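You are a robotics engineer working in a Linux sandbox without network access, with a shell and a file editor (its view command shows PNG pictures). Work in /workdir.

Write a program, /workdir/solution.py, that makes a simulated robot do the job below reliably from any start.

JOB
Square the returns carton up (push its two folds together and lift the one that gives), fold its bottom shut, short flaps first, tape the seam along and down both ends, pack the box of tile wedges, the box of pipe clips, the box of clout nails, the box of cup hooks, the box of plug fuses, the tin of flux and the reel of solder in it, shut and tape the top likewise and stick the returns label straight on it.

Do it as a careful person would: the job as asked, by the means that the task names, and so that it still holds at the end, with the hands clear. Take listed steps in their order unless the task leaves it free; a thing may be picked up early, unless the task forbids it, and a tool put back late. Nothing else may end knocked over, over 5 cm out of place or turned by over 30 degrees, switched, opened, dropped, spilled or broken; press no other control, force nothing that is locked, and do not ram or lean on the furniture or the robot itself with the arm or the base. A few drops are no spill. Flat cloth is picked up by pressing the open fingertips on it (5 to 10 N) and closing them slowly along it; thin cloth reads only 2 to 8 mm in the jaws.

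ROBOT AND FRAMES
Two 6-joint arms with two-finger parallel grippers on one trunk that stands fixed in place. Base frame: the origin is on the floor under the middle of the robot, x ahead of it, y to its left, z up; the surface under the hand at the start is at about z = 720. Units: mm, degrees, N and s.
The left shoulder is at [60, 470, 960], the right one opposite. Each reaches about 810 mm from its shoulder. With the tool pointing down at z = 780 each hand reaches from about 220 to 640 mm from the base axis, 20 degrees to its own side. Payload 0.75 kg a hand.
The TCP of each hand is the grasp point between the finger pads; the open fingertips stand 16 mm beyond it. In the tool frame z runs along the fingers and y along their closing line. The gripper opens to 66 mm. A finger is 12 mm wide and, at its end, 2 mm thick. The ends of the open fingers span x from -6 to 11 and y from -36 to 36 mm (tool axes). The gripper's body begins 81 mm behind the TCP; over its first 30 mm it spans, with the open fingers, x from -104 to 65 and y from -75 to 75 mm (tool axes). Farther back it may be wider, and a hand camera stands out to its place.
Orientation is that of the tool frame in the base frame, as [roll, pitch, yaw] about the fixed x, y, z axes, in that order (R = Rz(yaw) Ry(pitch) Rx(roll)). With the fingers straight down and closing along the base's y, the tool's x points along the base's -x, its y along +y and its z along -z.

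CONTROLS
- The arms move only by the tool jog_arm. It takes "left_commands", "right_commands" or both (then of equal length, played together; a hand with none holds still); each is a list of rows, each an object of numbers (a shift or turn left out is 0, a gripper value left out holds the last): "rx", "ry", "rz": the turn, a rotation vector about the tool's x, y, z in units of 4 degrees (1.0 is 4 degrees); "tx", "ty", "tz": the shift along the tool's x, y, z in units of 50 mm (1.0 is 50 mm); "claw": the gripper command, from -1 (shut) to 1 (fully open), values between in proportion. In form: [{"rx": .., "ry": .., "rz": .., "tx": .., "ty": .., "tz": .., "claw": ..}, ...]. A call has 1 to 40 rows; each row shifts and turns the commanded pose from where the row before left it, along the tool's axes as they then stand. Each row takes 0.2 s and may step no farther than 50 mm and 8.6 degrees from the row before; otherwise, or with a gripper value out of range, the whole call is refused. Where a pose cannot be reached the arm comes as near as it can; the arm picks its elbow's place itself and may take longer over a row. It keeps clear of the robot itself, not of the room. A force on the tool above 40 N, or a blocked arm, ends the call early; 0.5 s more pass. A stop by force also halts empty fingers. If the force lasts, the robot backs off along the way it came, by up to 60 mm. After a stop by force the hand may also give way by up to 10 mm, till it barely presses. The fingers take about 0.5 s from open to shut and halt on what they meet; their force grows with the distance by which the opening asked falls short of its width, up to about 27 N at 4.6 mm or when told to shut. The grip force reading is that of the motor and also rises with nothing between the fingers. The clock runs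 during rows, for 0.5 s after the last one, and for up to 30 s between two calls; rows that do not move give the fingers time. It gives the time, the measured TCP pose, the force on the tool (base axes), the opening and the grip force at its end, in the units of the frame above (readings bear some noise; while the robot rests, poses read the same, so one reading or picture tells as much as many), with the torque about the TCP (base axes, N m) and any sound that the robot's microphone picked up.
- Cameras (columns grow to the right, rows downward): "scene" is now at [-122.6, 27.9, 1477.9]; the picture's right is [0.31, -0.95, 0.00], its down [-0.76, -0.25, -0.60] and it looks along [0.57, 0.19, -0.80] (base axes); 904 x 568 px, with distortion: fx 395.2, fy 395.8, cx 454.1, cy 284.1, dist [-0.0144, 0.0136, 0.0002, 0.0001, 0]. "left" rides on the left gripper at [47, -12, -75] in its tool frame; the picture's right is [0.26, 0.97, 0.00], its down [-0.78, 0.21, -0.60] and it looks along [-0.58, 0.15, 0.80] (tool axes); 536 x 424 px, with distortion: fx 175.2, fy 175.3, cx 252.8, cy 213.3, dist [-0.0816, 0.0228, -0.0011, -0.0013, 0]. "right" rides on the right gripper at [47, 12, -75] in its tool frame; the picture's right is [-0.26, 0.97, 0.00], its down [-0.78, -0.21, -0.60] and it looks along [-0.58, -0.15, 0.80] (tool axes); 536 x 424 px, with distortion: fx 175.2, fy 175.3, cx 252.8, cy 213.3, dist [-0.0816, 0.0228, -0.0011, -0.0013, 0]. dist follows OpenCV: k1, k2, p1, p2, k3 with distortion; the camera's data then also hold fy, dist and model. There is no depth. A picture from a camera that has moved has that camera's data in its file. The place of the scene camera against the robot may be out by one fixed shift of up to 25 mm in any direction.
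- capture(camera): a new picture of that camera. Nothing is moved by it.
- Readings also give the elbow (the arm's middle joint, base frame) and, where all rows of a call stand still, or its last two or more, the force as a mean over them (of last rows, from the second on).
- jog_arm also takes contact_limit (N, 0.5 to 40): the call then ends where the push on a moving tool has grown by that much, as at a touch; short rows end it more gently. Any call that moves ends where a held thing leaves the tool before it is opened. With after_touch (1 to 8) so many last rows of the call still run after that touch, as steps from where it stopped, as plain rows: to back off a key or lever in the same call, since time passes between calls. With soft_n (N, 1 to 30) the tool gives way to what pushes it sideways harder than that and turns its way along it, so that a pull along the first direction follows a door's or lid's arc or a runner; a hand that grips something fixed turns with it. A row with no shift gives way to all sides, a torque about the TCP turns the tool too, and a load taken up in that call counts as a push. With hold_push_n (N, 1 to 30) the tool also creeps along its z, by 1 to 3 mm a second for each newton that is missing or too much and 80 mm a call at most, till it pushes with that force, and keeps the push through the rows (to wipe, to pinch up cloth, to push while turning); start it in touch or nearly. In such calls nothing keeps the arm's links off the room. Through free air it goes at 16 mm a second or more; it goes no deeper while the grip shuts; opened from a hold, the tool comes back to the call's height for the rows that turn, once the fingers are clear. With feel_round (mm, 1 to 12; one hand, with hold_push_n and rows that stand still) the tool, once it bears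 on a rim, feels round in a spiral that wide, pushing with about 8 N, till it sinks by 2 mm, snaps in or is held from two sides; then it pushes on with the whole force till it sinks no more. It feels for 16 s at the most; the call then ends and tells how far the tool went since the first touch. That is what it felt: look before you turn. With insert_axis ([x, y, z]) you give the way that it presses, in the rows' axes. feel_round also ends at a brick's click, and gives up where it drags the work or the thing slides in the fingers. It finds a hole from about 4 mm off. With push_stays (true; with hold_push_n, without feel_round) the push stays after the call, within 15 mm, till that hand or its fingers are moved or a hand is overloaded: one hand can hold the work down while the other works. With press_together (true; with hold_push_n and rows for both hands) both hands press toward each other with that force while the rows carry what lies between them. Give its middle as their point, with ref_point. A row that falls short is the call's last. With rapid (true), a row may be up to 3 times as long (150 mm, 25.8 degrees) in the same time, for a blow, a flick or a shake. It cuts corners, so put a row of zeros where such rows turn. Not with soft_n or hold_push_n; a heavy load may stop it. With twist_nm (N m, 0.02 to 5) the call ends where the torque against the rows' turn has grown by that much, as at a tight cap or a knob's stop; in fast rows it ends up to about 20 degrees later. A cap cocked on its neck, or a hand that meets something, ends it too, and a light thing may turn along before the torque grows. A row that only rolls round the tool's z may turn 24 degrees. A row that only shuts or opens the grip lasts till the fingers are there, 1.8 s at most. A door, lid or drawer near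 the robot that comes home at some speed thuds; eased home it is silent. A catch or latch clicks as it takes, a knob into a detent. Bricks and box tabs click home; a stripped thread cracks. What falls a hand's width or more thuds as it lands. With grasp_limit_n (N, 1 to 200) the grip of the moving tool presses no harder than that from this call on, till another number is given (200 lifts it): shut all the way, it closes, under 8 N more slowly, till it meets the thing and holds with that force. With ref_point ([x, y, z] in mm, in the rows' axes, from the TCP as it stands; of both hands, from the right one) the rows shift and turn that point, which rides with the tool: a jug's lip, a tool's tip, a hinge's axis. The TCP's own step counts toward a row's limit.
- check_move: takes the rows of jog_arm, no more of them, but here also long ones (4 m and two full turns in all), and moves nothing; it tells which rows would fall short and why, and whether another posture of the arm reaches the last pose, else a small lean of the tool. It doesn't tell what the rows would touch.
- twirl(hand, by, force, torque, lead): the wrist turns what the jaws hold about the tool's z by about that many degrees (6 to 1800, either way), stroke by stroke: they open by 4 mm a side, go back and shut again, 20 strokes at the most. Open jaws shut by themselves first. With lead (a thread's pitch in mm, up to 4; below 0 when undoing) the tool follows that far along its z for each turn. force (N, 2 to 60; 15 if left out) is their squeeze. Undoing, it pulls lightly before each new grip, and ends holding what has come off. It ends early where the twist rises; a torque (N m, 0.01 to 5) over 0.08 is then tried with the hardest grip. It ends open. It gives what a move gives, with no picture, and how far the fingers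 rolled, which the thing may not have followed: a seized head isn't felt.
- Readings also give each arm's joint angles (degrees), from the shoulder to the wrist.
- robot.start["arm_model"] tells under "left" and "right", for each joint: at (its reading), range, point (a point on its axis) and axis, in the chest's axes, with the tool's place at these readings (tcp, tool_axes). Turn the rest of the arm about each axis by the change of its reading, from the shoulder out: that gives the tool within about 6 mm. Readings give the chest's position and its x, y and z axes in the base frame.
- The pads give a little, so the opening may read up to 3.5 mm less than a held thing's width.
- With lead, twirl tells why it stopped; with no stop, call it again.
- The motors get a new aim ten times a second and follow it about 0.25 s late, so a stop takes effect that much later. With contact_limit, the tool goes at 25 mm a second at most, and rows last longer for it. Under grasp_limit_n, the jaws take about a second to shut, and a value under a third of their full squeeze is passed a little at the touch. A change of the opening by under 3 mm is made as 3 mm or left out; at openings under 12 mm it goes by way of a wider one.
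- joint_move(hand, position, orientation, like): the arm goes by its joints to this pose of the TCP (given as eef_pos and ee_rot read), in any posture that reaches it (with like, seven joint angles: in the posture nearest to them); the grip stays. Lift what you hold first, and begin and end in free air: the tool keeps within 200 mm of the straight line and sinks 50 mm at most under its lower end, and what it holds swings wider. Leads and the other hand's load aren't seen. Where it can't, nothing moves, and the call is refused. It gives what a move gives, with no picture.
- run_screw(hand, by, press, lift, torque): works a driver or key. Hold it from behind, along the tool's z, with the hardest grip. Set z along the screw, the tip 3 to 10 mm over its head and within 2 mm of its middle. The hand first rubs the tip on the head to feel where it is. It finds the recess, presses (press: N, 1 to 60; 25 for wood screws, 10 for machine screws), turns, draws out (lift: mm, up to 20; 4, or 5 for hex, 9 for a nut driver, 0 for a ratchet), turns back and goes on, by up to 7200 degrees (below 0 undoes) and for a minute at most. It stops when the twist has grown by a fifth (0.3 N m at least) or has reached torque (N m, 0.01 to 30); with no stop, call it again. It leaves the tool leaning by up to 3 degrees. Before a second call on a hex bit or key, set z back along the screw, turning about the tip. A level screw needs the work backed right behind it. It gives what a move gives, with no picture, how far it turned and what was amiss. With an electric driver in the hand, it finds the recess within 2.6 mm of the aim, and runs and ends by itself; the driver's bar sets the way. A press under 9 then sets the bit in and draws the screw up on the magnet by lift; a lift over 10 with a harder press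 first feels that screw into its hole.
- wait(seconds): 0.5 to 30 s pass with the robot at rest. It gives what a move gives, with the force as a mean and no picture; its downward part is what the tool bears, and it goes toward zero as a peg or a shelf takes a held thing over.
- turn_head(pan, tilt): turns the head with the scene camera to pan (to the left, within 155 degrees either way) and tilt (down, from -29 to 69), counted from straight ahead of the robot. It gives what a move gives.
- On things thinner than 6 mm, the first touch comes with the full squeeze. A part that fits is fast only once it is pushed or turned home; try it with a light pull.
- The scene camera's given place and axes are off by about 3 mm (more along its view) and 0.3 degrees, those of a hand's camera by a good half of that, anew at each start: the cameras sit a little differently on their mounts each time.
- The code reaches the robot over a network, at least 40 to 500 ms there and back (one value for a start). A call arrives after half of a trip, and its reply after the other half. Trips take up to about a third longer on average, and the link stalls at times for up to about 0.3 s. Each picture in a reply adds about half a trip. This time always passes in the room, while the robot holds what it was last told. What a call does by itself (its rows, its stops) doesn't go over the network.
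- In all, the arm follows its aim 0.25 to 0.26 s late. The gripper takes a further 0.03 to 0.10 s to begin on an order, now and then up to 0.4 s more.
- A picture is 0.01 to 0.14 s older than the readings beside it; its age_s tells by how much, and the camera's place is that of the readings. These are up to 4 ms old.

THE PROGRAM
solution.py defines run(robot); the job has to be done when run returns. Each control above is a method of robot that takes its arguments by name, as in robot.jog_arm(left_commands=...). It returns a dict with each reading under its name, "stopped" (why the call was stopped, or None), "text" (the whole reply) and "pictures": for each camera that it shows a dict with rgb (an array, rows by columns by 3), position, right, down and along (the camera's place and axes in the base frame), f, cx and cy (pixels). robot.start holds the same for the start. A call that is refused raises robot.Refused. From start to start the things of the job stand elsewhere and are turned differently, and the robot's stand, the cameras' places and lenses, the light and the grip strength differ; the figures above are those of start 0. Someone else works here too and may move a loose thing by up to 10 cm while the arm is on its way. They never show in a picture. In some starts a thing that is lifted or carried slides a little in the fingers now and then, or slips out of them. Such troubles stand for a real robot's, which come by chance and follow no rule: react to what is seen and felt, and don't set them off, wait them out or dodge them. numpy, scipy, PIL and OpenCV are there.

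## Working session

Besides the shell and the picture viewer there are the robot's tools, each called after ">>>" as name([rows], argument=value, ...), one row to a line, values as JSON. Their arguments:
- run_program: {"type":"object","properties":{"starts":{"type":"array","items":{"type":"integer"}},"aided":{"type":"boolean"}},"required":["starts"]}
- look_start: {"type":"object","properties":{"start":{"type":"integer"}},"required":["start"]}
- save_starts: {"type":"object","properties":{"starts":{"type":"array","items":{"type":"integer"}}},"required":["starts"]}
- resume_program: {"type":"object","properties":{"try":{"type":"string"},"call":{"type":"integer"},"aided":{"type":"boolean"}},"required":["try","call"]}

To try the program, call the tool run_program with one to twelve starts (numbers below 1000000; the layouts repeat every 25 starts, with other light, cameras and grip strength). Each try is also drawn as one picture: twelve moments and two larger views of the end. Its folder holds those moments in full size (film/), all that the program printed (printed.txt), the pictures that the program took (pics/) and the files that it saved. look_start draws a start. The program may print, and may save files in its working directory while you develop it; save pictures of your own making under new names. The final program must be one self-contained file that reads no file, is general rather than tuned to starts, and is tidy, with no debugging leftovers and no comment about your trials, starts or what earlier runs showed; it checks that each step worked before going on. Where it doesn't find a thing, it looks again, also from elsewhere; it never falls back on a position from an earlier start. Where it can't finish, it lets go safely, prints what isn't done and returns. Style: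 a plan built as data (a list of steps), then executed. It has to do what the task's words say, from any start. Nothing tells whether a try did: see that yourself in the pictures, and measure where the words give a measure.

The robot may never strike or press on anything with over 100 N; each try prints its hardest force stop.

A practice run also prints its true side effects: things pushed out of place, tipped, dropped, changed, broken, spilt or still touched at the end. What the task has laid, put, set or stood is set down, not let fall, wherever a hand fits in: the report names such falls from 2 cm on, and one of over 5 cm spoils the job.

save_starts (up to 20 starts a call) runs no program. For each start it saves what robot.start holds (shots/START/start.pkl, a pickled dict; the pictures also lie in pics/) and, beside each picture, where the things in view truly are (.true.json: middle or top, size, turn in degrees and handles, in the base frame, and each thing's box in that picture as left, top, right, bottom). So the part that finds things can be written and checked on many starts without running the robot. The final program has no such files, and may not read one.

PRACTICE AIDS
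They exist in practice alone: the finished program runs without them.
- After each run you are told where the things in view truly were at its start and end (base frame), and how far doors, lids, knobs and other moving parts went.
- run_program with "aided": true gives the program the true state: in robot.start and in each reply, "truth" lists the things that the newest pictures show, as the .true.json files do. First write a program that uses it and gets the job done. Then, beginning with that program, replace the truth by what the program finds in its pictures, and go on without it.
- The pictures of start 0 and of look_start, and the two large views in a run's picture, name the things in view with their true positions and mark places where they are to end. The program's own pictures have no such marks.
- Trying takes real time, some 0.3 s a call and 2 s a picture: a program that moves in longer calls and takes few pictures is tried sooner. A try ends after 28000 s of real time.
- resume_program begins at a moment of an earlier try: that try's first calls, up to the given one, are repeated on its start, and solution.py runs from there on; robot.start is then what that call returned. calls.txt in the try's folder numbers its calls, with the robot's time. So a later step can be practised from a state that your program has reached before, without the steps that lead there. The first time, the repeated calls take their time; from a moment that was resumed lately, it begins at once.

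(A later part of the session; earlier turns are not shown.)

>>> run_program(starts=[152,155,161,174,160,162,163,164,166,168,170,173], aided=true)

```text
start 152: the program ran to its end; ended at 1584 s after 518 calls; force stops 0; side effects: none; picture: runs/107_start152/film.png
truly, at the start (base frame, mm): returns carton middle [398.0, 5.0, 722.0], turned -114.0 degrees; box of tile wedges middle [542.0, 326.0, 738.0], turned 3.0 degrees; returns carton inside top [357.0, 23.0, 808.0], turned -114.0 degrees; box of pipe clips middle [308.0, 270.0, 737.0], turned 152.0 degrees; box of clout nails middle [574.0, 236.0, 736.0], turned -168.0 degrees; box of cup hooks middle [286.0, 371.0, 734.0], turned -157.0 degrees; box of plug fuses middle [406.0, 217.0, 731.0], turned -111.0 degrees; tin of flux middle [550.0, 415.0, 737.0], turned -80.0 degrees; reel of solder middle [417.0, 332.0, 734.0], turned 102.0 degrees; returns label middle [713.0, -268.0, 795.0], turned -61.0 degrees; returns carton back bottom flap middle [244.0, -113.0, 732.0], turned to 0.0 degrees (shut 90.0, open 0.0); returns carton back wall middle [330.0, -150.0, 732.0], turned to 178.0 degrees (shut 90.0, open 0.0); returns carton front bottom flap middle [312.0, 43.0, 722.0], turned to 0.0 degrees (shut 90.0, open 0.0); returns carton left bottom flap middle [329.0, 73.0, 729.0], turned to 0.0 degrees (shut 90.0, open 0.0); returns carton left wall middle [412.0, 38.0, 729.0], turned to 2.0 degrees (shut 90.0, open 0.0); returns carton back top flap middle [416.0, -188.0, 732.0], turned to 0.0 degrees (shut 90.0, open 0.0)
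truly, at the end (base frame, mm): returns carton middle [452.0, 19.0, 772.0], turned -27.0 degrees; reel of solder middle [435.0, -29.0, 767.0], turned 93.0 degrees; returns label middle [397.0, -94.0, 825.0], turned -117.0 degrees; red tape gun middle [414.0, -429.0, 749.0], turned 8.0 degrees; returns carton back wall middle [377.0, -138.0, 772.0], turned to 92.1 degrees (shut 90.0, open 0.0); returns carton back top flap middle [397.0, -99.0, 823.0], turned to 89.9 degrees (shut 90.0, open 0.0)
truly, parts that move: returns carton back bottom flap turns from 90 (shut) to 0 (open) degrees: 0 at the start, -6.6 to 90.4 on the way, 90 at the end; returns carton back wall turns from 90 (shut) to 0 (open) degrees: 178 at the start, 45 to 178 on the way, 92.1 at the end; returns carton front bottom flap turns from 90 (shut) to 0 (open) degrees: 0 at the start, -1.5 to 90.3 on the way, 90 at the end; returns carton left bottom flap turns from 90 (shut) to 0 (open) degrees: 0 at the start, 0 to 155.2 on the way, 89.7 at the end; returns carton left wall turns from 90 (shut) to 0 (open) degrees: 2 at the start, 2 to 135 on the way, 87.9 at the end; returns carton back top flap turns from 90 (shut) to 0 (open) degrees: 0 at the start, 0 to 90.3 on the way, 89.9 at the end; returns carton left top flap turns from 90 (shut) to 0 (open) degrees: 0 at the start, 0 to 142.3 on the way, 90 at the end; returns carton front top flap turns from 90 (shut) to 0 (open) degrees: 0 at the start, -0.1 to 90.3 on the way, 90.2 at the end
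tape the bottom: stopped in row 5 (right hand): the held thing left the tool; the commanded pose is now the measured one
pack the box of clout nails: the grip has missed the box of clout nails
pack the box of cup hooks: stopped in row 1 (left hand): the held thing left the tool; the commanded pose is now the measured one
tape the top: the tape has not come on to the top
done

start 155: the program ran to its end; ended at 1331 s after 433 calls; force stops 0; side effects: none; picture: runs/107_start155/film.png
truly, at the start (base frame, mm): returns carton middle [400.0, -37.0, 722.0], turned -97.0 degrees; box of tile wedges middle [615.0, 43.0, 738.0], turned -129.0 degrees; returns carton inside top [356.0, -32.0, 808.0], turned -97.0 degrees; box of pipe clips middle [320.0, 167.0, 737.0], turned -139.0 degrees; box of clout nails middle [586.0, 309.0, 736.0], turned 122.0 degrees; box of cup hooks middle [317.0, 308.0, 734.0], turned -72.0 degrees; box of plug fuses middle [472.0, 145.0, 731.0], turned 38.0 degrees; tin of flux middle [469.0, 293.0, 737.0], turned 11.0 degrees; reel of solder middle [569.0, 188.0, 734.0], turned 49.0 degrees; returns label middle [695.0, -368.0, 795.0], turned -98.0 degrees; returns carton back wall middle [379.0, -206.0, 732.0], turned to 178.0 degrees (shut 90.0, open 0.0); returns carton back top flap middle [472.0, -218.0, 732.0], turned to 0.0 degrees (shut 90.0, open 0.0); returns carton left wall middle [404.0, -3.0, 729.0], turned to 2.0 degrees (shut 90.0, open 0.0); returns carton back bottom flap middle [286.0, -194.0, 732.0], turned to 0.0 degrees (shut 90.0, open 0.0); returns carton front top flap middle [493.0, -49.0, 722.0], turned to 0.0 degrees (shut 90.0, open 0.0); returns carton front bottom flap middle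 [307.0, -26.0, 722.0], turned to 0.0 degrees (shut 90.0, open 0.0)
truly, at the end (base frame, mm): returns carton middle [449.0, 19.0, 772.0], turned -28.0 degrees; reel of solder middle [428.0, -32.0, 771.0], turned 45.0 degrees; returns label middle [393.0, -99.0, 825.0], turned -118.0 degrees; red tape gun middle [473.0, -488.0, 749.0], turned 10.0 degrees; returns carton back wall middle [374.0, -137.0, 772.0], turned to 92.3 degrees (shut 90.0, open 0.0); returns carton back top flap middle [394.0, -99.0, 823.0], turned to 90.1 degrees (shut 90.0, open 0.0)
truly, parts that move: returns carton back wall turns from 90 (shut) to 0 (open) degrees: 178 at the start, 45 to 178 on the way, 92.3 at the end; returns carton back top flap turns from 90 (shut) to 0 (open) degrees: 0 at the start, -0.6 to 90.3 on the way, 90.1 at the end; returns carton left wall turns from 90 (shut) to 0 (open) degrees: 2 at the start, 2 to 135 on the way, 87.7 at the end; returns carton back bottom flap turns from 90 (shut) to 0 (open) degrees: 0 at the start, -2.6 to 90.3 on the way, 90 at the end; returns carton front top flap turns from 90 (shut) to 0 (open) degrees: 0 at the start, 0 to 90.3 on the way, 90.2 at the end; returns carton front bottom flap turns from 90 (shut) to 0 (open) degrees: 0 at the start, -1.5 to 90.3 on the way, 90 at the end; returns carton left bottom flap turns from 90 (shut) to 0 (open) degrees: 0 at the start, 0 to 149.2 on the way, 89.7 at the end; returns carton left top flap turns from 90 (shut) to 0 (open) degrees: 0 at the start, 0 to 144.6 on the way, 90 at the end
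done

start 161: the program ran to its end; ended at 1490 s after 473 calls; force stops 0; side effects: none; picture: runs/107_start161/film.png
truly, at the start (base frame, mm): returns carton middle [390.0, 25.0, 722.0], turned -90.0 degrees; box of tile wedges middle [380.0, 254.0, 738.0], turned 63.0 degrees; returns carton inside top [345.0, 25.0, 808.0], turned -90.0 degrees; box of pipe clips middle [248.0, 321.0, 737.0], turned -22.0 degrees; box of clout nails middle [630.0, 210.0, 736.0], turned -164.0 degrees; box of cup hooks middle [412.0, 352.0, 734.0], turned 86.0 degrees; box of plug fuses middle [451.0, 235.0, 731.0], turned -90.0 degrees; tin of flux middle [520.0, 316.0, 737.0], turned 109.0 degrees; reel of solder middle [331.0, 413.0, 734.0], turned -147.0 degrees; returns label middle [615.0, -295.0, 795.0], turned -90.0 degrees; returns carton left wall middle [390.0, 60.0, 729.0], turned to 2.0 degrees (shut 90.0, open 0.0); returns carton front bottom flap middle [296.0, 25.0, 722.0], turned to 0.0 degrees (shut 90.0, open 0.0); returns carton left bottom flap middle [300.0, 60.0, 729.0], turned to 0.0 degrees (shut 90.0, open 0.0); returns carton back wall middle [390.0, -145.0, 732.0], turned to 178.0 degrees (shut 90.0, open 0.0); returns carton back bottom flap middle [296.0, -145.0, 732.0], turned to 0.0 degrees (shut 90.0, open 0.0); returns carton front top flap middle [484.0, 25.0, 722.0], turned to 0.0 degrees (shut 90.0, open 0.0)
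truly, at the end (base frame, mm): returns carton middle [456.0, 18.0, 772.0], turned -27.0 degrees; reel of solder middle [439.0, -30.0, 767.0], turned -162.0 degrees; returns label middle [403.0, -99.0, 825.0], turned -116.0 degrees; red tape gun middle [434.0, -423.0, 749.0], turned 7.0 degrees; returns carton back wall middle [380.0, -138.0, 772.0], turned to 91.3 degrees (shut 90.0, open 0.0); returns carton back top flap middle [400.0, -100.0, 823.0], turned to 90.0 degrees (shut 90.0, open 0.0)
truly, parts that move: returns carton left wall turns from 90 (shut) to 0 (open) degrees: 2 at the start, 2 to 135 on the way, 88.7 at the end; returns carton front bottom flap turns from 90 (shut) to 0 (open) degrees: 0 at the start, -1.5 to 90.4 on the way, 90 at the end; returns carton left bottom flap turns from 90 (shut) to 0 (open) degrees: 0 at the start, 0 to 145 on the way, 89.7 at the end; returns carton back wall turns from 90 (shut) to 0 (open) degrees: 178 at the start, 45 to 178 on the way, 91.3 at the end; returns carton back bottom flap turns from 90 (shut) to 0 (open) degrees: 0 at the start, -2.6 to 90.4 on the way, 90 at the end; returns carton front top flap turns from 90 (shut) to 0 (open) degrees: 0 at the start, 0 to 90.3 on the way, 90.2 at the end; returns carton left top flap turns from 90 (shut) to 0 (open) degrees: 0 at the start, 0 to 139.6 on the way, 90 at the end; returns carton back top flap turns from 90 (shut) to 0 (open) degrees: 0 at the start, -0.6 to 90.3 on the way, 90 at the end
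tape the top: the tape does not run down the near end
done

start 174: the program ran to its end; ended at 2099 s after 656 calls; force stops 0; side effects: none; picture: runs/107_start174/film.png
truly, at the start (base frame, mm): returns carton middle [370.0, -33.0, 722.0], turned -103.0 degrees; box of tile wedges middle [571.0, 1.0, 738.0], turned 155.0 degrees; returns carton inside top [327.0, -23.0, 808.0], turned -103.0 degrees; box of pipe clips middle [235.0, 214.0, 737.0], turned -99.0 degrees; box of clout nails middle [431.0, 156.0, 736.0], turned 48.0 degrees; box of cup hooks middle [240.0, 308.0, 734.0], turned -21.0 degrees; box of plug fuses middle [569.0, 111.0, 731.0], turned -104.0 degrees; tin of flux middle [587.0, 187.0, 737.0], turned 177.0 degrees; reel of solder middle [549.0, 264.0, 734.0], turned 111.0 degrees; returns label middle [548.0, -317.0, 795.0], turned -58.0 degrees; returns carton back wall middle [334.0, -199.0, 732.0], turned to 178.0 degrees (shut 90.0, open 0.0); returns carton back bottom flap middle [242.0, -178.0, 732.0], turned to 0.0 degrees (shut 90.0, open 0.0); returns carton left wall middle [378.0, 1.0, 729.0], turned to 2.0 degrees (shut 90.0, open 0.0); returns carton front bottom flap middle [279.0, -13.0, 722.0], turned to 0.0 degrees (shut 90.0, open 0.0); returns carton back top flap middle [425.0, -219.0, 732.0], turned to 0.0 degrees (shut 90.0, open 0.0); returns carton left bottom flap middle [290.0, 21.0, 729.0], turned to 0.0 degrees (shut 90.0, open 0.0)
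truly, at the end (base frame, mm): returns carton middle [458.0, 14.0, 772.0], turned -25.0 degrees; reel of solder middle [444.0, -34.0, 767.0], turned 114.0 degrees; returns label middle [404.0, -104.0, 825.0], turned -115.0 degrees; red tape gun middle [355.0, -506.0, 749.0], turned -4.0 degrees; label feeder middle [570.0, -303.0, 757.0], turned -58.0 degrees; returns carton back wall middle [383.0, -143.0, 772.0], turned to 89.9 degrees (shut 90.0, open 0.0); returns carton back top flap middle [402.0, -104.0, 823.0], turned to 89.9 degrees (shut 90.0, open 0.0)
truly, parts that move: returns carton back wall turns from 90 (shut) to 0 (open) degrees: 178 at the start, 45 to 178 on the way, 89.9 at the end; returns carton back bottom flap turns from 90 (shut) to 0 (open) degrees: 0 at the start, -4.6 to 90.3 on the way, 90 at the end; returns carton left wall turns from 90 (shut) to 0 (open) degrees: 2 at the start, 2 to 135 on the way, 90.1 at the end; returns carton front bottom flap turns from 90 (shut) to 0 (open) degrees: 0 at the start, -1.5 to 90.3 on the way, 90 at the end; returns carton back top flap turns from 90 (shut) to 0 (open) degrees: 0 at the start, -1.8 to 90.3 on the way, 89.9 at the end; returns carton left bottom flap turns from 90 (shut) to 0 (open) degrees: 0 at the start, 0 to 151.3 on the way, 89.7 at the end; returns carton left top flap turns from 90 (shut) to 0 (open) degrees: 0 at the start, 0 to 135.5 on the way, 89.9 at the end; returns carton front top flap turns from 90 (shut) to 0 (open) degrees: 0 at the start, 0 to 90.3 on the way, 90.2 at the end
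tape the bottom: the tape does not run down the near end
tape the bottom: the tape does not run down the near end
tape the top: the tape does not run down the near end
done

start 160: the program ran to its end; ended at 1378 s after 525 calls; force stops 0; side effects: none; picture: runs/107_start160/film.png
truly, at the start (base frame, mm): returns carton middle [338.0, -8.0, 722.0], turned -86.0 degrees; box of tile wedges middle [307.0, 243.0, 738.0], turned -95.0 degrees; returns carton inside top [294.0, -11.0, 808.0], turned -86.0 degrees; box of pipe clips middle [432.0, 203.0, 737.0], turned 48.0 degrees; box of clout nails middle [536.0, 195.0, 736.0], turned -7.0 degrees; box of cup hooks middle [483.0, 312.0, 734.0], turned 109.0 degrees; box of plug fuses middle [530.0, 86.0, 731.0], turned -154.0 degrees; tin of flux middle [564.0, 305.0, 737.0], turned -2.0 degrees; reel of solder middle [528.0, -105.0, 734.0], turned -30.0 degrees; returns label middle [668.0, -308.0, 795.0], turned -93.0 degrees; returns carton left wall middle [336.0, 27.0, 729.0], turned to 2.0 degrees (shut 90.0, open 0.0); returns carton left top flap middle [426.0, 33.0, 729.0], turned to 0.0 degrees (shut 90.0, open 0.0); returns carton left bottom flap middle [246.0, 21.0, 729.0], turned to 0.0 degrees (shut 90.0, open 0.0); returns carton front top flap middle [432.0, -2.0, 722.0], turned to 0.0 degrees (shut 90.0, open 0.0); returns carton back bottom flap middle [256.0, -183.0, 732.0], turned to 0.0 degrees (shut 90.0, open 0.0); returns carton front bottom flap middle [245.0, -14.0, 722.0], turned to 0.0 degrees (shut 90.0, open 0.0)
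truly, at the end (base frame, mm): returns carton middle [362.0, 60.0, 772.0], turned -19.0 degrees; box of tile wedges middle [386.0, -87.0, 745.0], turned -19.0 degrees; returns carton inside top [333.0, -22.0, 728.0], turned -19.0 degrees; box of pipe clips middle [408.0, -8.0, 744.0], turned -19.0 degrees; box of clout nails middle [319.0, -55.0, 742.0], turned -18.0 degrees; box of cup hooks middle [338.0, 15.0, 740.0], turned 163.0 degrees; box of plug fuses middle [379.0, -75.0, 774.0], turned 165.0 degrees; tin of flux middle [324.0, -57.0, 774.0], turned -5.0 degrees; reel of solder middle [603.0, -313.0, 734.0], turned -53.0 degrees; returns label middle [668.0, -308.0, 795.0], turned -93.0 degrees; red tape gun middle [442.0, -482.0, 749.0], turned 18.0 degrees; returns carton back top flap middle [310.0, -106.0, 866.0], turned to -0.0 degrees (shut 90.0, open 0.0)
truly, parts that move: returns carton left wall turns from 90 (shut) to 0 (open) degrees: 2 at the start, 2 to 135 on the way, 87.7 at the end; returns carton left top flap turns from 90 (shut) to 0 (open) degrees: 0 at the start, 0 to 0 on the way, 0 at the end; returns carton left bottom flap turns from 90 (shut) to 0 (open) degrees: 0 at the start, 0 to 147.2 on the way, 89.9 at the end; returns carton front top flap turns from 90 (shut) to 0 (open) degrees: 0 at the start, -0.1 to 0.8 on the way, 0.8 at the end; returns carton back bottom flap turns from 90 (shut) to 0 (open) degrees: 0 at the start, -2.6 to 90.3 on the way, 89.9 at the end; returns carton front bottom flap turns from 90 (shut) to 0 (open) degrees: 0 at the start, -1.5 to 90.3 on the way, 90.2 at the end; returns carton back wall turns from 90 (shut) to 0 (open) degrees: 178 at the start, 45 to 178 on the way, 92.3 at the end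; returns carton back top flap turns from 90 (shut) to 0 (open) degrees: 0 at the start, -0.8 to 1.8 on the way, -0 at the end
pack the reel of solder: the grip has missed the reel of solder
pack the reel of solder: an arm fell short at row 11 (row 11: the arm would meet the robot's body; short by 5.0 mm and 2.0 degrees)
pack the reel of solder: the reel of solder is nowhere to be seen
pack the reel of solder: the reel of solder is nowhere to be seen
pack the reel of solder: the reel of solder is nowhere to be seen
pack the reel of solder: the reel of solder is nowhere to be seen
pack the reel of solder: the reel of solder is nowhere to be seen
pack the reel of solder: the reel of solder is nowhere to be seen
FAILED at 14

start 162: the program ran to its end; ended at 1513 s after 481 calls; force stops 1, the hardest at 60 N; side effects: none; picture: runs/107_start162/film.png
truly, at the start (base frame, mm): returns carton middle [422.0, 46.0, 722.0], turned -93.0 degrees; box of tile wedges middle [459.0, 268.0, 738.0], turned -73.0 degrees; returns carton inside top [377.0, 49.0, 808.0], turned -93.0 degrees; box of pipe clips middle [554.0, 226.0, 737.0], turned -12.0 degrees; box of clout nails middle [416.0, 372.0, 736.0], turned -121.0 degrees; box of cup hooks middle [324.0, 243.0, 734.0], turned 69.0 degrees; box of plug fuses middle [665.0, 193.0, 731.0], turned 44.0 degrees; tin of flux middle [569.0, 326.0, 737.0], turned -125.0 degrees; reel of solder middle [660.0, 293.0, 734.0], turned 88.0 degrees; returns label middle [693.0, -279.0, 795.0], turned -55.0 degrees; returns carton back bottom flap middle [318.0, -118.0, 732.0], turned to 0.0 degrees (shut 90.0, open 0.0); returns carton back wall middle [412.0, -124.0, 732.0], turned to 178.0 degrees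 (shut 90.0, open 0.0); returns carton left wall middle [424.0, 81.0, 729.0], turned to 2.0 degrees (shut 90.0, open 0.0); returns carton front bottom flap middle [328.0, 52.0, 722.0], turned to 0.0 degrees (shut 90.0, open 0.0); returns carton left bottom flap middle [334.0, 86.0, 729.0], turned to 0.0 degrees (shut 90.0, open 0.0); returns carton back top flap middle [505.0, -129.0, 732.0], turned to 0.0 degrees (shut 90.0, open 0.0)
truly, at the end (base frame, mm): returns carton middle [450.0, 23.0, 772.0], turned -27.0 degrees; reel of solder middle [437.0, -17.0, 767.0], turned 71.0 degrees; returns label middle [398.0, -96.0, 825.0], turned -116.0 degrees; red tape gun middle [452.0, -340.0, 749.0], turned -4.0 degrees; returns carton back wall middle [374.0, -133.0, 772.0], turned to 91.4 degrees (shut 90.0, open 0.0); returns carton back top flap middle [394.0, -95.0, 823.0], turned to 90.1 degrees (shut 90.0, open 0.0)
truly, parts that move: returns carton back bottom flap turns from 90 (shut) to 0 (open) degrees: 0 at the start, -4.3 to 90.3 on the way, 90 at the end; returns carton back wall turns from 90 (shut) to 0 (open) degrees: 178 at the start, 45 to 178 on the way, 91.4 at the end; returns carton left wall turns from 90 (shut) to 0 (open) degrees: 2 at the start, 2 to 135 on the way, 88.6 at the end; returns carton front bottom flap turns from 90 (shut) to 0 (open) degrees: 0 at the start, -1.5 to 90.3 on the way, 90 at the end; returns carton left bottom flap turns from 90 (shut) to 0 (open) degrees: 0 at the start, 0 to 146.9 on the way, 89.7 at the end; returns carton back top flap turns from 90 (shut) to 0 (open) degrees: 0 at the start, -0.2 to 90.3 on the way, 90.1 at the end; returns carton left top flap turns from 90 (shut) to 0 (open) degrees: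 0 at the start, -0.1 to 140.2 on the way, 90 at the end; returns carton front top flap turns from 90 (shut) to 0 (open) degrees: 0 at the start, -0.3 to 90.3 on the way, 90.2 at the end
clear the working room: the box of pipe clips has not got to its place
clear the working room: stopped in row 1 (left hand): the force on the tool passed its limit at 60 N (the readings are from after the stop); the commanded pose is now the measured one
pack the box of cup hooks: stopped in row 5 (left hand): the held thing left the tool; the commanded pose is now the measured one
pack the box of plug fuses: the left hand cannot reach [656. 191. 747.]
done

start 163: the program ran to its end; ended at 1274 s after 415 calls; force stops 0; side effects: none; picture: runs/107_start163/film.png
truly, at the start (base frame, mm): box of tile wedges middle [274.0, 129.0, 738.0], turned 123.0 degrees; returns carton inside top [377.0, -82.0, 808.0], turned -105.0 degrees; box of pipe clips middle [385.0, 272.0, 737.0], turned -141.0 degrees; box of clout nails middle [612.0, 283.0, 736.0], turned -97.0 degrees; box of cup hooks middle [255.0, 258.0, 734.0], turned 52.0 degrees; box of plug fuses middle [516.0, 266.0, 731.0], turned 97.0 degrees; tin of flux middle [373.0, 170.0, 737.0], turned 97.0 degrees; reel of solder middle [620.0, -99.0, 734.0], turned -152.0 degrees; returns label middle [622.0, -388.0, 795.0], turned -91.0 degrees; returns carton left bottom flap middle [342.0, -36.0, 729.0], turned to 0.0 degrees (shut 90.0, open 0.0); returns carton front bottom flap middle [329.0, -69.0, 722.0], turned to 0.0 degrees (shut 90.0, open 0.0); returns carton back bottom flap middle [285.0, -233.0, 732.0], turned to 0.0 degrees (shut 90.0, open 0.0); returns carton left wall middle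 [429.0, -59.0, 729.0], turned to 2.0 degrees (shut 90.0, open 0.0); returns carton back wall middle [376.0, -257.0, 732.0], turned to 178.0 degrees (shut 90.0, open 0.0); returns carton left top flap middle [516.0, -83.0, 729.0], turned to 0.0 degrees (shut 90.0, open 0.0); returns carton front top flap middle [511.0, -118.0, 722.0], turned to 0.0 degrees (shut 90.0, open 0.0)
truly, at the end (base frame, mm): returns carton middle [451.0, 19.0, 772.0], turned -28.0 degrees; tin of flux middle [396.0, -101.0, 774.0], turned 110.0 degrees; reel of solder middle [432.0, -25.0, 767.0], turned 171.0 degrees; returns label middle [396.0, -101.0, 825.0], turned -118.0 degrees; red tape gun middle [483.0, -544.0, 749.0], turned -2.0 degrees; returns carton back wall middle [375.0, -137.0, 772.0], turned to 91.7 degrees (shut 90.0, open 0.0); returns carton back top flap middle [395.0, -99.0, 823.0], turned to 90.1 degrees (shut 90.0, open 0.0)
truly, parts that move: returns carton left bottom flap turns from 90 (shut) to 0 (open) degrees: 0 at the start, 0 to 144.9 on the way, 89.7 at the end; returns carton front bottom flap turns from 90 (shut) to 0 (open) degrees: 0 at the start, -1.5 to 90.3 on the way, 90.1 at the end; returns carton back bottom flap turns from 90 (shut) to 0 (open) degrees: 0 at the start, -5.4 to 90.3 on the way, 90 at the end; returns carton left wall turns from 90 (shut) to 0 (open) degrees: 2 at the start, 2 to 135 on the way, 88.3 at the end; returns carton back wall turns from 90 (shut) to 0 (open) degrees: 178 at the start, 45 to 178 on the way, 91.7 at the end; returns carton left top flap turns from 90 (shut) to 0 (open) degrees: 0 at the start, 0 to 141 on the way, 90 at the end; returns carton front top flap turns from 90 (shut) to 0 (open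) degrees: 0 at the start, 0 to 90.3 on the way, 90.2 at the end; returns carton back top flap turns from 90 (shut) to 0 (open) degrees: 0 at the start, -0.7 to 90.3 on the way, 90.1 at the end
done

start 164: the program ran to its end; ended at 1588 s after 508 calls; force stops 0; side effects: none; picture: runs/107_start164/film.png
truly, at the start (base frame, mm): returns carton middle [331.0, -51.0, 722.0], turned -87.0 degrees; box of tile wedges middle [336.0, 201.0, 738.0], turned -101.0 degrees; returns carton inside top [286.0, -54.0, 808.0], turned -87.0 degrees; box of pipe clips middle [238.0, 181.0, 737.0], turned 101.0 degrees; box of clout nails middle [425.0, 142.0, 736.0], turned 144.0 degrees; box of cup hooks middle [267.0, 300.0, 734.0], turned 127.0 degrees; box of plug fuses middle [522.0, 235.0, 731.0], turned -38.0 degrees; tin of flux middle [406.0, 307.0, 737.0], turned 176.0 degrees; reel of solder middle [575.0, 33.0, 734.0], turned -105.0 degrees; returns label middle [632.0, -312.0, 795.0], turned -106.0 degrees; returns carton left wall middle [329.0, -16.0, 729.0], turned to 2.0 degrees (shut 90.0, open 0.0); returns carton left top flap middle [419.0, -11.0, 729.0], turned to 0.0 degrees (shut 90.0, open 0.0); returns carton front top flap middle [425.0, -46.0, 722.0], turned to 0.0 degrees (shut 90.0, open 0.0); returns carton left bottom flap middle [239.0, -22.0, 729.0], turned to 0.0 degrees (shut 90.0, open 0.0); returns carton front bottom flap middle [237.0, -57.0, 722.0], turned to 0.0 degrees (shut 90.0, open 0.0); returns carton back wall middle [341.0, -221.0, 732.0], turned to 178.0 degrees (shut 90.0, open 0.0)
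truly, at the end (base frame, mm): returns carton middle [455.0, 18.0, 772.0], turned -28.0 degrees; reel of solder middle [436.0, -30.0, 767.0], turned -52.0 degrees; returns label middle [398.0, -101.0, 825.0], turned -118.0 degrees; red tape gun middle [391.0, -450.0, 749.0], turned 9.0 degrees; returns carton back wall middle [374.0, -136.0, 772.0], turned to 89.7 degrees (shut 90.0, open 0.0); returns carton back top flap middle [394.0, -97.0, 823.0], turned to 90.1 degrees (shut 90.0, open 0.0)
truly, parts that move: returns carton left wall turns from 90 (shut) to 0 (open) degrees: 2 at the start, 2 to 135 on the way, 90.3 at the end; returns carton left top flap turns from 90 (shut) to 0 (open) degrees: 0 at the start, 0 to 137.2 on the way, 90 at the end; returns carton front top flap turns from 90 (shut) to 0 (open) degrees: 0 at the start, -0.1 to 90.4 on the way, 90.2 at the end; returns carton left bottom flap turns from 90 (shut) to 0 (open) degrees: 0 at the start, 0 to 145.8 on the way, 89.7 at the end; returns carton front bottom flap turns from 90 (shut) to 0 (open) degrees: 0 at the start, -1.5 to 90.3 on the way, 90.1 at the end; returns carton back wall turns from 90 (shut) to 0 (open) degrees: 178 at the start, 45 to 178 on the way, 89.7 at the end; returns carton back bottom flap turns from 90 (shut) to 0 (open) degrees: 0 at the start, -4.6 to 90.3 on the way, 90 at the end; returns carton back top flap turns from 90 (shut) to 0 (open) degrees: 0 at the start, -1.7 to 90.3 on the way, 90.1 at the end
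tape the bottom: an arm fell short at row 5 (row 5: joint 6 at its end (1 is at the shoulder); short by 8.0 mm and 1.0 degrees)
pack the reel of solder: the reel of solder is not where it was
done

start 166: the program ran to its end; ended at 981 s after 323 calls; force stops 0; side effects: none; picture: runs/107_start166/film.png
truly, at the start (base frame, mm): box of tile wedges middle [465.0, 189.0, 738.0], turned 95.0 degrees; returns carton inside top [440.0, -3.0, 808.0], turned -103.0 degrees; box of pipe clips middle [465.0, 291.0, 737.0], turned 89.0 degrees; box of clout nails middle [584.0, 360.0, 736.0], turned -86.0 degrees; box of cup hooks middle [390.0, 379.0, 734.0], turned -78.0 degrees; box of plug fuses middle [668.0, 128.0, 731.0], turned 16.0 degrees; tin of flux middle [565.0, 212.0, 737.0], turned 64.0 degrees; reel of solder middle [665.0, 318.0, 734.0], turned 141.0 degrees; returns label middle [688.0, -267.0, 795.0], turned -99.0 degrees; returns carton back bottom flap middle [355.0, -158.0, 732.0], turned to 0.0 degrees (shut 90.0, open 0.0); returns carton front bottom flap middle [392.0, 8.0, 722.0], turned to 0.0 degrees (shut 90.0, open 0.0); returns carton right bottom flap middle [351.0, -193.0, 725.0], turned to -0.0 degrees (shut 90.0, open 0.0); returns carton left bottom flap middle [403.0, 41.0, 729.0], turned to 0.0 degrees (shut 90.0, open 0.0); returns carton back wall middle [447.0, -179.0, 732.0], turned to 178.0 degrees (shut 90.0, open 0.0); returns carton left wall middle [491.0, 22.0, 729.0], turned to 2.0 degrees (shut 90.0, open 0.0); returns carton back top flap middle [538.0, -199.0, 732.0], turned to 0.0 degrees (shut 90.0, open 0.0)
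truly, at the end (base frame, mm): box of tile wedges middle [483.0, 384.0, 738.0], turned 168.0 degrees; returns carton inside top [437.0, 103.0, 808.0], turned -99.0 degrees; box of pipe clips middle [465.0, 311.0, 737.0], turned 158.0 degrees; box of clout nails middle [584.0, 360.0, 736.0], turned -86.0 degrees; box of cup hooks middle [390.0, 379.0, 734.0], turned -78.0 degrees; box of plug fuses middle [631.0, 271.0, 731.0], turned 7.0 degrees; tin of flux middle [322.0, 239.0, 737.0], turned 48.0 degrees; reel of solder middle [665.0, 320.0, 734.0], turned 140.0 degrees; returns label middle [688.0, -267.0, 795.0], turned -99.0 degrees; red tape gun middle [605.0, -433.0, 749.0], turned -5.0 degrees
truly, parts that move: returns carton back bottom flap turns from 90 (shut) to 0 (open) degrees: 0 at the start, 0 to 0 on the way, 0 at the end; returns carton front bottom flap turns from 90 (shut) to 0 (open) degrees: 0 at the start, 0 to 0.4 on the way, 0.4 at the end; returns carton right bottom flap turns from 90 (shut) to 0 (open) degrees: -0 at the start, -0 to -0 on the way, -0 at the end; returns carton left bottom flap turns from 90 (shut) to 0 (open) degrees: 0 at the start, -0.2 to 0.3 on the way, -0.1 at the end; returns carton back wall turns from 90 (shut) to 0 (open) degrees: 178 at the start, 178 to 178 on the way, 178 at the end; returns carton left wall turns from 90 (shut) to 0 (open) degrees: 2 at the start, 2 to 2 on the way, 2 at the end; returns carton back top flap turns from 90 (shut) to 0 (open) degrees: 0 at the start, 0 to 0.1 on the way, 0.1 at the end; returns carton left top flap turns from 90 (shut) to 0 (open) degrees: 0 at the start, 0 to 0.2 on the way, 0.1 at the end
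clear the working room: the grip has missed the box of tile wedges
square the carton up: the right hand has lost the fold
square the carton up: the right hand has lost the fold
square the carton up: the right hand has lost the fold
square the carton up: the right hand has lost the fold
square the carton up: the right hand has lost the fold
FAILED at 3

start 168: the program ran to its end; ended at 1290 s after 415 calls; force stops 0; side effects: none; picture: runs/107_start168/film.png
truly, at the start (base frame, mm): returns carton middle [477.0, 30.0, 722.0], turned -101.0 degrees; box of tile wedges middle [655.0, 295.0, 738.0], turned -175.0 degrees; returns carton inside top [433.0, 38.0, 808.0], turned -101.0 degrees; box of pipe clips middle [316.0, 328.0, 737.0], turned 131.0 degrees; box of clout nails middle [403.0, 447.0, 736.0], turned 36.0 degrees; box of cup hooks middle [502.0, 398.0, 734.0], turned -58.0 degrees; box of plug fuses middle [588.0, 413.0, 731.0], turned -121.0 degrees; tin of flux middle [677.0, 173.0, 737.0], turned 131.0 degrees; reel of solder middle [512.0, 298.0, 734.0], turned 117.0 degrees; returns label middle [665.0, -245.0, 795.0], turned -90.0 degrees; returns carton front bottom flap middle [385.0, 47.0, 722.0], turned to 0.0 degrees (shut 90.0, open 0.0); returns carton back bottom flap middle [354.0, -120.0, 732.0], turned to 0.0 degrees (shut 90.0, open 0.0); returns carton left bottom flap middle [395.0, 81.0, 729.0], turned to 0.0 degrees (shut 90.0, open 0.0); returns carton back wall middle [446.0, -137.0, 732.0], turned to 178.0 degrees (shut 90.0, open 0.0); returns carton left wall middle [484.0, 64.0, 729.0], turned to 2.0 degrees (shut 90.0, open 0.0); returns carton left top flap middle [572.0, 48.0, 729.0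], turned to 0.0 degrees (shut 90.0, open 0.0)
truly, at the end (base frame, mm): returns carton middle [442.0, 20.0, 772.0], turned -28.0 degrees; reel of solder middle [424.0, -24.0, 767.0], turned 91.0 degrees; returns label middle [383.0, -97.0, 825.0], turned -119.0 degrees; red tape gun middle [480.0, -372.0, 749.0], turned 7.0 degrees; returns carton back wall middle [366.0, -136.0, 772.0], turned to 92.2 degrees (shut 90.0, open 0.0); returns carton back top flap middle [386.0, -98.0, 823.0], turned to 90.0 degrees (shut 90.0, open 0.0)
truly, parts that move: returns carton front bottom flap turns from 90 (shut) to 0 (open) degrees: 0 at the start, -1.5 to 90.3 on the way, 90 at the end; returns carton back bottom flap turns from 90 (shut) to 0 (open) degrees: 0 at the start, -5.4 to 90.3 on the way, 90 at the end; returns carton left bottom flap turns from 90 (shut) to 0 (open) degrees: 0 at the start, 0 to 146.8 on the way, 89.7 at the end; returns carton back wall turns from 90 (shut) to 0 (open) degrees: 178 at the start, 45 to 178 on the way, 92.2 at the end; returns carton left wall turns from 90 (shut) to 0 (open) degrees: 2 at the start, 2 to 135 on the way, 87.8 at the end; returns carton left top flap turns from 90 (shut) to 0 (open) degrees: 0 at the start, 0 to 142.6 on the way, 90 at the end; returns carton front top flap turns from 90 (shut) to 0 (open) degrees: 0 at the start, -0.5 to 90.3 on the way, 90.2 at the end; returns carton right bottom flap turns from 90 (shut) to 0 (open) degrees: -0 at the start, -0 to 148 on the way, 89.7 at the end
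done

start 170: the program ran to its end; ended at 1354 s after 411 calls; force stops 0; side effects: none; picture: runs/107_start170/film.png
truly, at the start (base frame, mm): returns carton middle [329.0, 11.0, 722.0], turned -88.0 degrees; box of tile wedges middle [434.0, 236.0, 738.0], turned 92.0 degrees; returns carton inside top [285.0, 9.0, 808.0], turned -88.0 degrees; box of pipe clips middle [295.0, 248.0, 737.0], turned -156.0 degrees; box of clout nails middle [416.0, 351.0, 736.0], turned -171.0 degrees; box of cup hooks middle [307.0, 368.0, 734.0], turned -60.0 degrees; box of plug fuses middle [552.0, 350.0, 731.0], turned 67.0 degrees; tin of flux middle [569.0, 253.0, 737.0], turned -105.0 degrees; reel of solder middle [589.0, 110.0, 734.0], turned 4.0 degrees; returns label middle [712.0, -249.0, 795.0], turned -87.0 degrees; returns carton front bottom flap middle [236.0, 7.0, 722.0], turned to 0.0 degrees (shut 90.0, open 0.0); returns carton left bottom flap middle [238.0, 42.0, 729.0], turned to 0.0 degrees (shut 90.0, open 0.0); returns carton left wall middle [328.0, 46.0, 729.0], turned to 2.0 degrees (shut 90.0, open 0.0); returns carton back bottom flap middle [242.0, -163.0, 732.0], turned to 0.0 degrees (shut 90.0, open 0.0); returns carton back wall middle [336.0, -159.0, 732.0], turned to 178.0 degrees (shut 90.0, open 0.0); returns carton front top flap middle [423.0, 14.0, 722.0], turned to 0.0 degrees (shut 90.0, open 0.0)
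truly, at the end (base frame, mm): returns carton middle [450.0, 21.0, 772.0], turned -28.0 degrees; reel of solder middle [429.0, -25.0, 767.0], turned 12.0 degrees; returns label middle [394.0, -98.0, 825.0], turned -118.0 degrees; red tape gun middle [541.0, -423.0, 749.0], turned 14.0 degrees; returns carton back wall middle [374.0, -135.0, 772.0], turned to 91.9 degrees (shut 90.0, open 0.0); returns carton back top flap middle [394.0, -97.0, 823.0], turned to 90.0 degrees (shut 90.0, open 0.0)
truly, parts that move: returns carton front bottom flap turns from 90 (shut) to 0 (open) degrees: 0 at the start, -1.5 to 90.3 on the way, 90 at the end; returns carton left bottom flap turns from 90 (shut) to 0 (open) degrees: 0 at the start, 0 to 146.3 on the way, 89.7 at the end; returns carton left wall turns from 90 (shut) to 0 (open) degrees: 2 at the start, 2 to 135 on the way, 88.1 at the end; returns carton back bottom flap turns from 90 (shut) to 0 (open) degrees: 0 at the start, -3.9 to 90.3 on the way, 90 at the end; returns carton back wall turns from 90 (shut) to 0 (open) degrees: 178 at the start, 45 to 178 on the way, 91.9 at the end; returns carton front top flap turns from 90 (shut) to 0 (open) degrees: 0 at the start, 0 to 90.3 on the way, 90.2 at the end; returns carton left top flap turns from 90 (shut) to 0 (open) degrees: 0 at the start, 0 to 142.5 on the way, 90 at the end; returns carton back top flap turns from 90 (shut) to 0 (open) degrees: 0 at the start, -1.2 to 90.3 on the way, 90 at the end
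done

start 173: the program ran to its end; ended at 1713 s after 549 calls; force stops 0; side effects: none; picture: runs/107_start173/film.png
truly, at the start (base frame, mm): returns carton middle [397.0, -17.0, 722.0], turned -95.0 degrees; box of tile wedges middle [331.0, 373.0, 738.0], turned 72.0 degrees; returns carton inside top [353.0, -13.0, 808.0], turned -95.0 degrees; box of pipe clips middle [265.0, 270.0, 737.0], turned -27.0 degrees; box of clout nails middle [363.0, 238.0, 736.0], turned 118.0 degrees; box of cup hooks middle [581.0, 244.0, 734.0], turned -53.0 degrees; box of plug fuses middle [478.0, 238.0, 731.0], turned -150.0 degrees; tin of flux middle [522.0, 341.0, 737.0], turned 135.0 degrees; reel of solder middle [615.0, 60.0, 734.0], turned 101.0 degrees; returns label middle [638.0, -261.0, 795.0], turned -89.0 degrees; returns carton front bottom flap middle [304.0, -9.0, 722.0], turned to 0.0 degrees (shut 90.0, open 0.0); returns carton left bottom flap middle [310.0, 26.0, 729.0], turned to 0.0 degrees (shut 90.0, open 0.0); returns carton back bottom flap middle [289.0, -178.0, 732.0], turned to 0.0 degrees (shut 90.0, open 0.0); returns carton left wall middle [400.0, 18.0, 729.0], turned to 2.0 degrees (shut 90.0, open 0.0); returns carton back wall middle [382.0, -186.0, 732.0], turned to 178.0 degrees (shut 90.0, open 0.0); returns carton front top flap middle [491.0, -25.0, 722.0], turned to 0.0 degrees (shut 90.0, open 0.0)
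truly, at the end (base frame, mm): returns carton middle [451.0, 18.0, 772.0], turned -28.0 degrees; reel of solder middle [433.0, -31.0, 767.0], turned 110.0 degrees; returns label middle [391.0, -98.0, 825.0], turned -118.0 degrees; red tape gun middle [436.0, -374.0, 749.0], turned 5.0 degrees; returns carton back wall middle [376.0, -138.0, 772.0], turned to 92.3 degrees (shut 90.0, open 0.0); returns carton back top flap middle [396.0, -100.0, 823.0], turned to 89.9 degrees (shut 90.0, open 0.0)
truly, parts that move: returns carton front bottom flap turns from 90 (shut) to 0 (open) degrees: 0 at the start, -1.5 to 90.3 on the way, 90 at the end; returns carton left bottom flap turns from 90 (shut) to 0 (open) degrees: 0 at the start, 0 to 146.1 on the way, 89.7 at the end; returns carton back bottom flap turns from 90 (shut) to 0 (open) degrees: 0 at the start, -3.3 to 90.3 on the way, 90 at the end; returns carton left wall turns from 90 (shut) to 0 (open) degrees: 2 at the start, 2 to 135 on the way, 87.7 at the end; returns carton back wall turns from 90 (shut) to 0 (open) degrees: 178 at the start, 45 to 178 on the way, 92.3 at the end; returns carton front top flap turns from 90 (shut) to 0 (open) degrees: 0 at the start, 0 to 90.3 on the way, 90.2 at the end; returns carton back top flap turns from 90 (shut) to 0 (open) degrees: 0 at the start, -0.3 to 90.3 on the way, 89.9 at the end; returns carton left top flap turns from 90 (shut) to 0 (open) degrees: 0 at the start, 0 to 144.6 on the way, 90 at the end
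find the things: the box of pipe clips is nowhere to be seen
done
```

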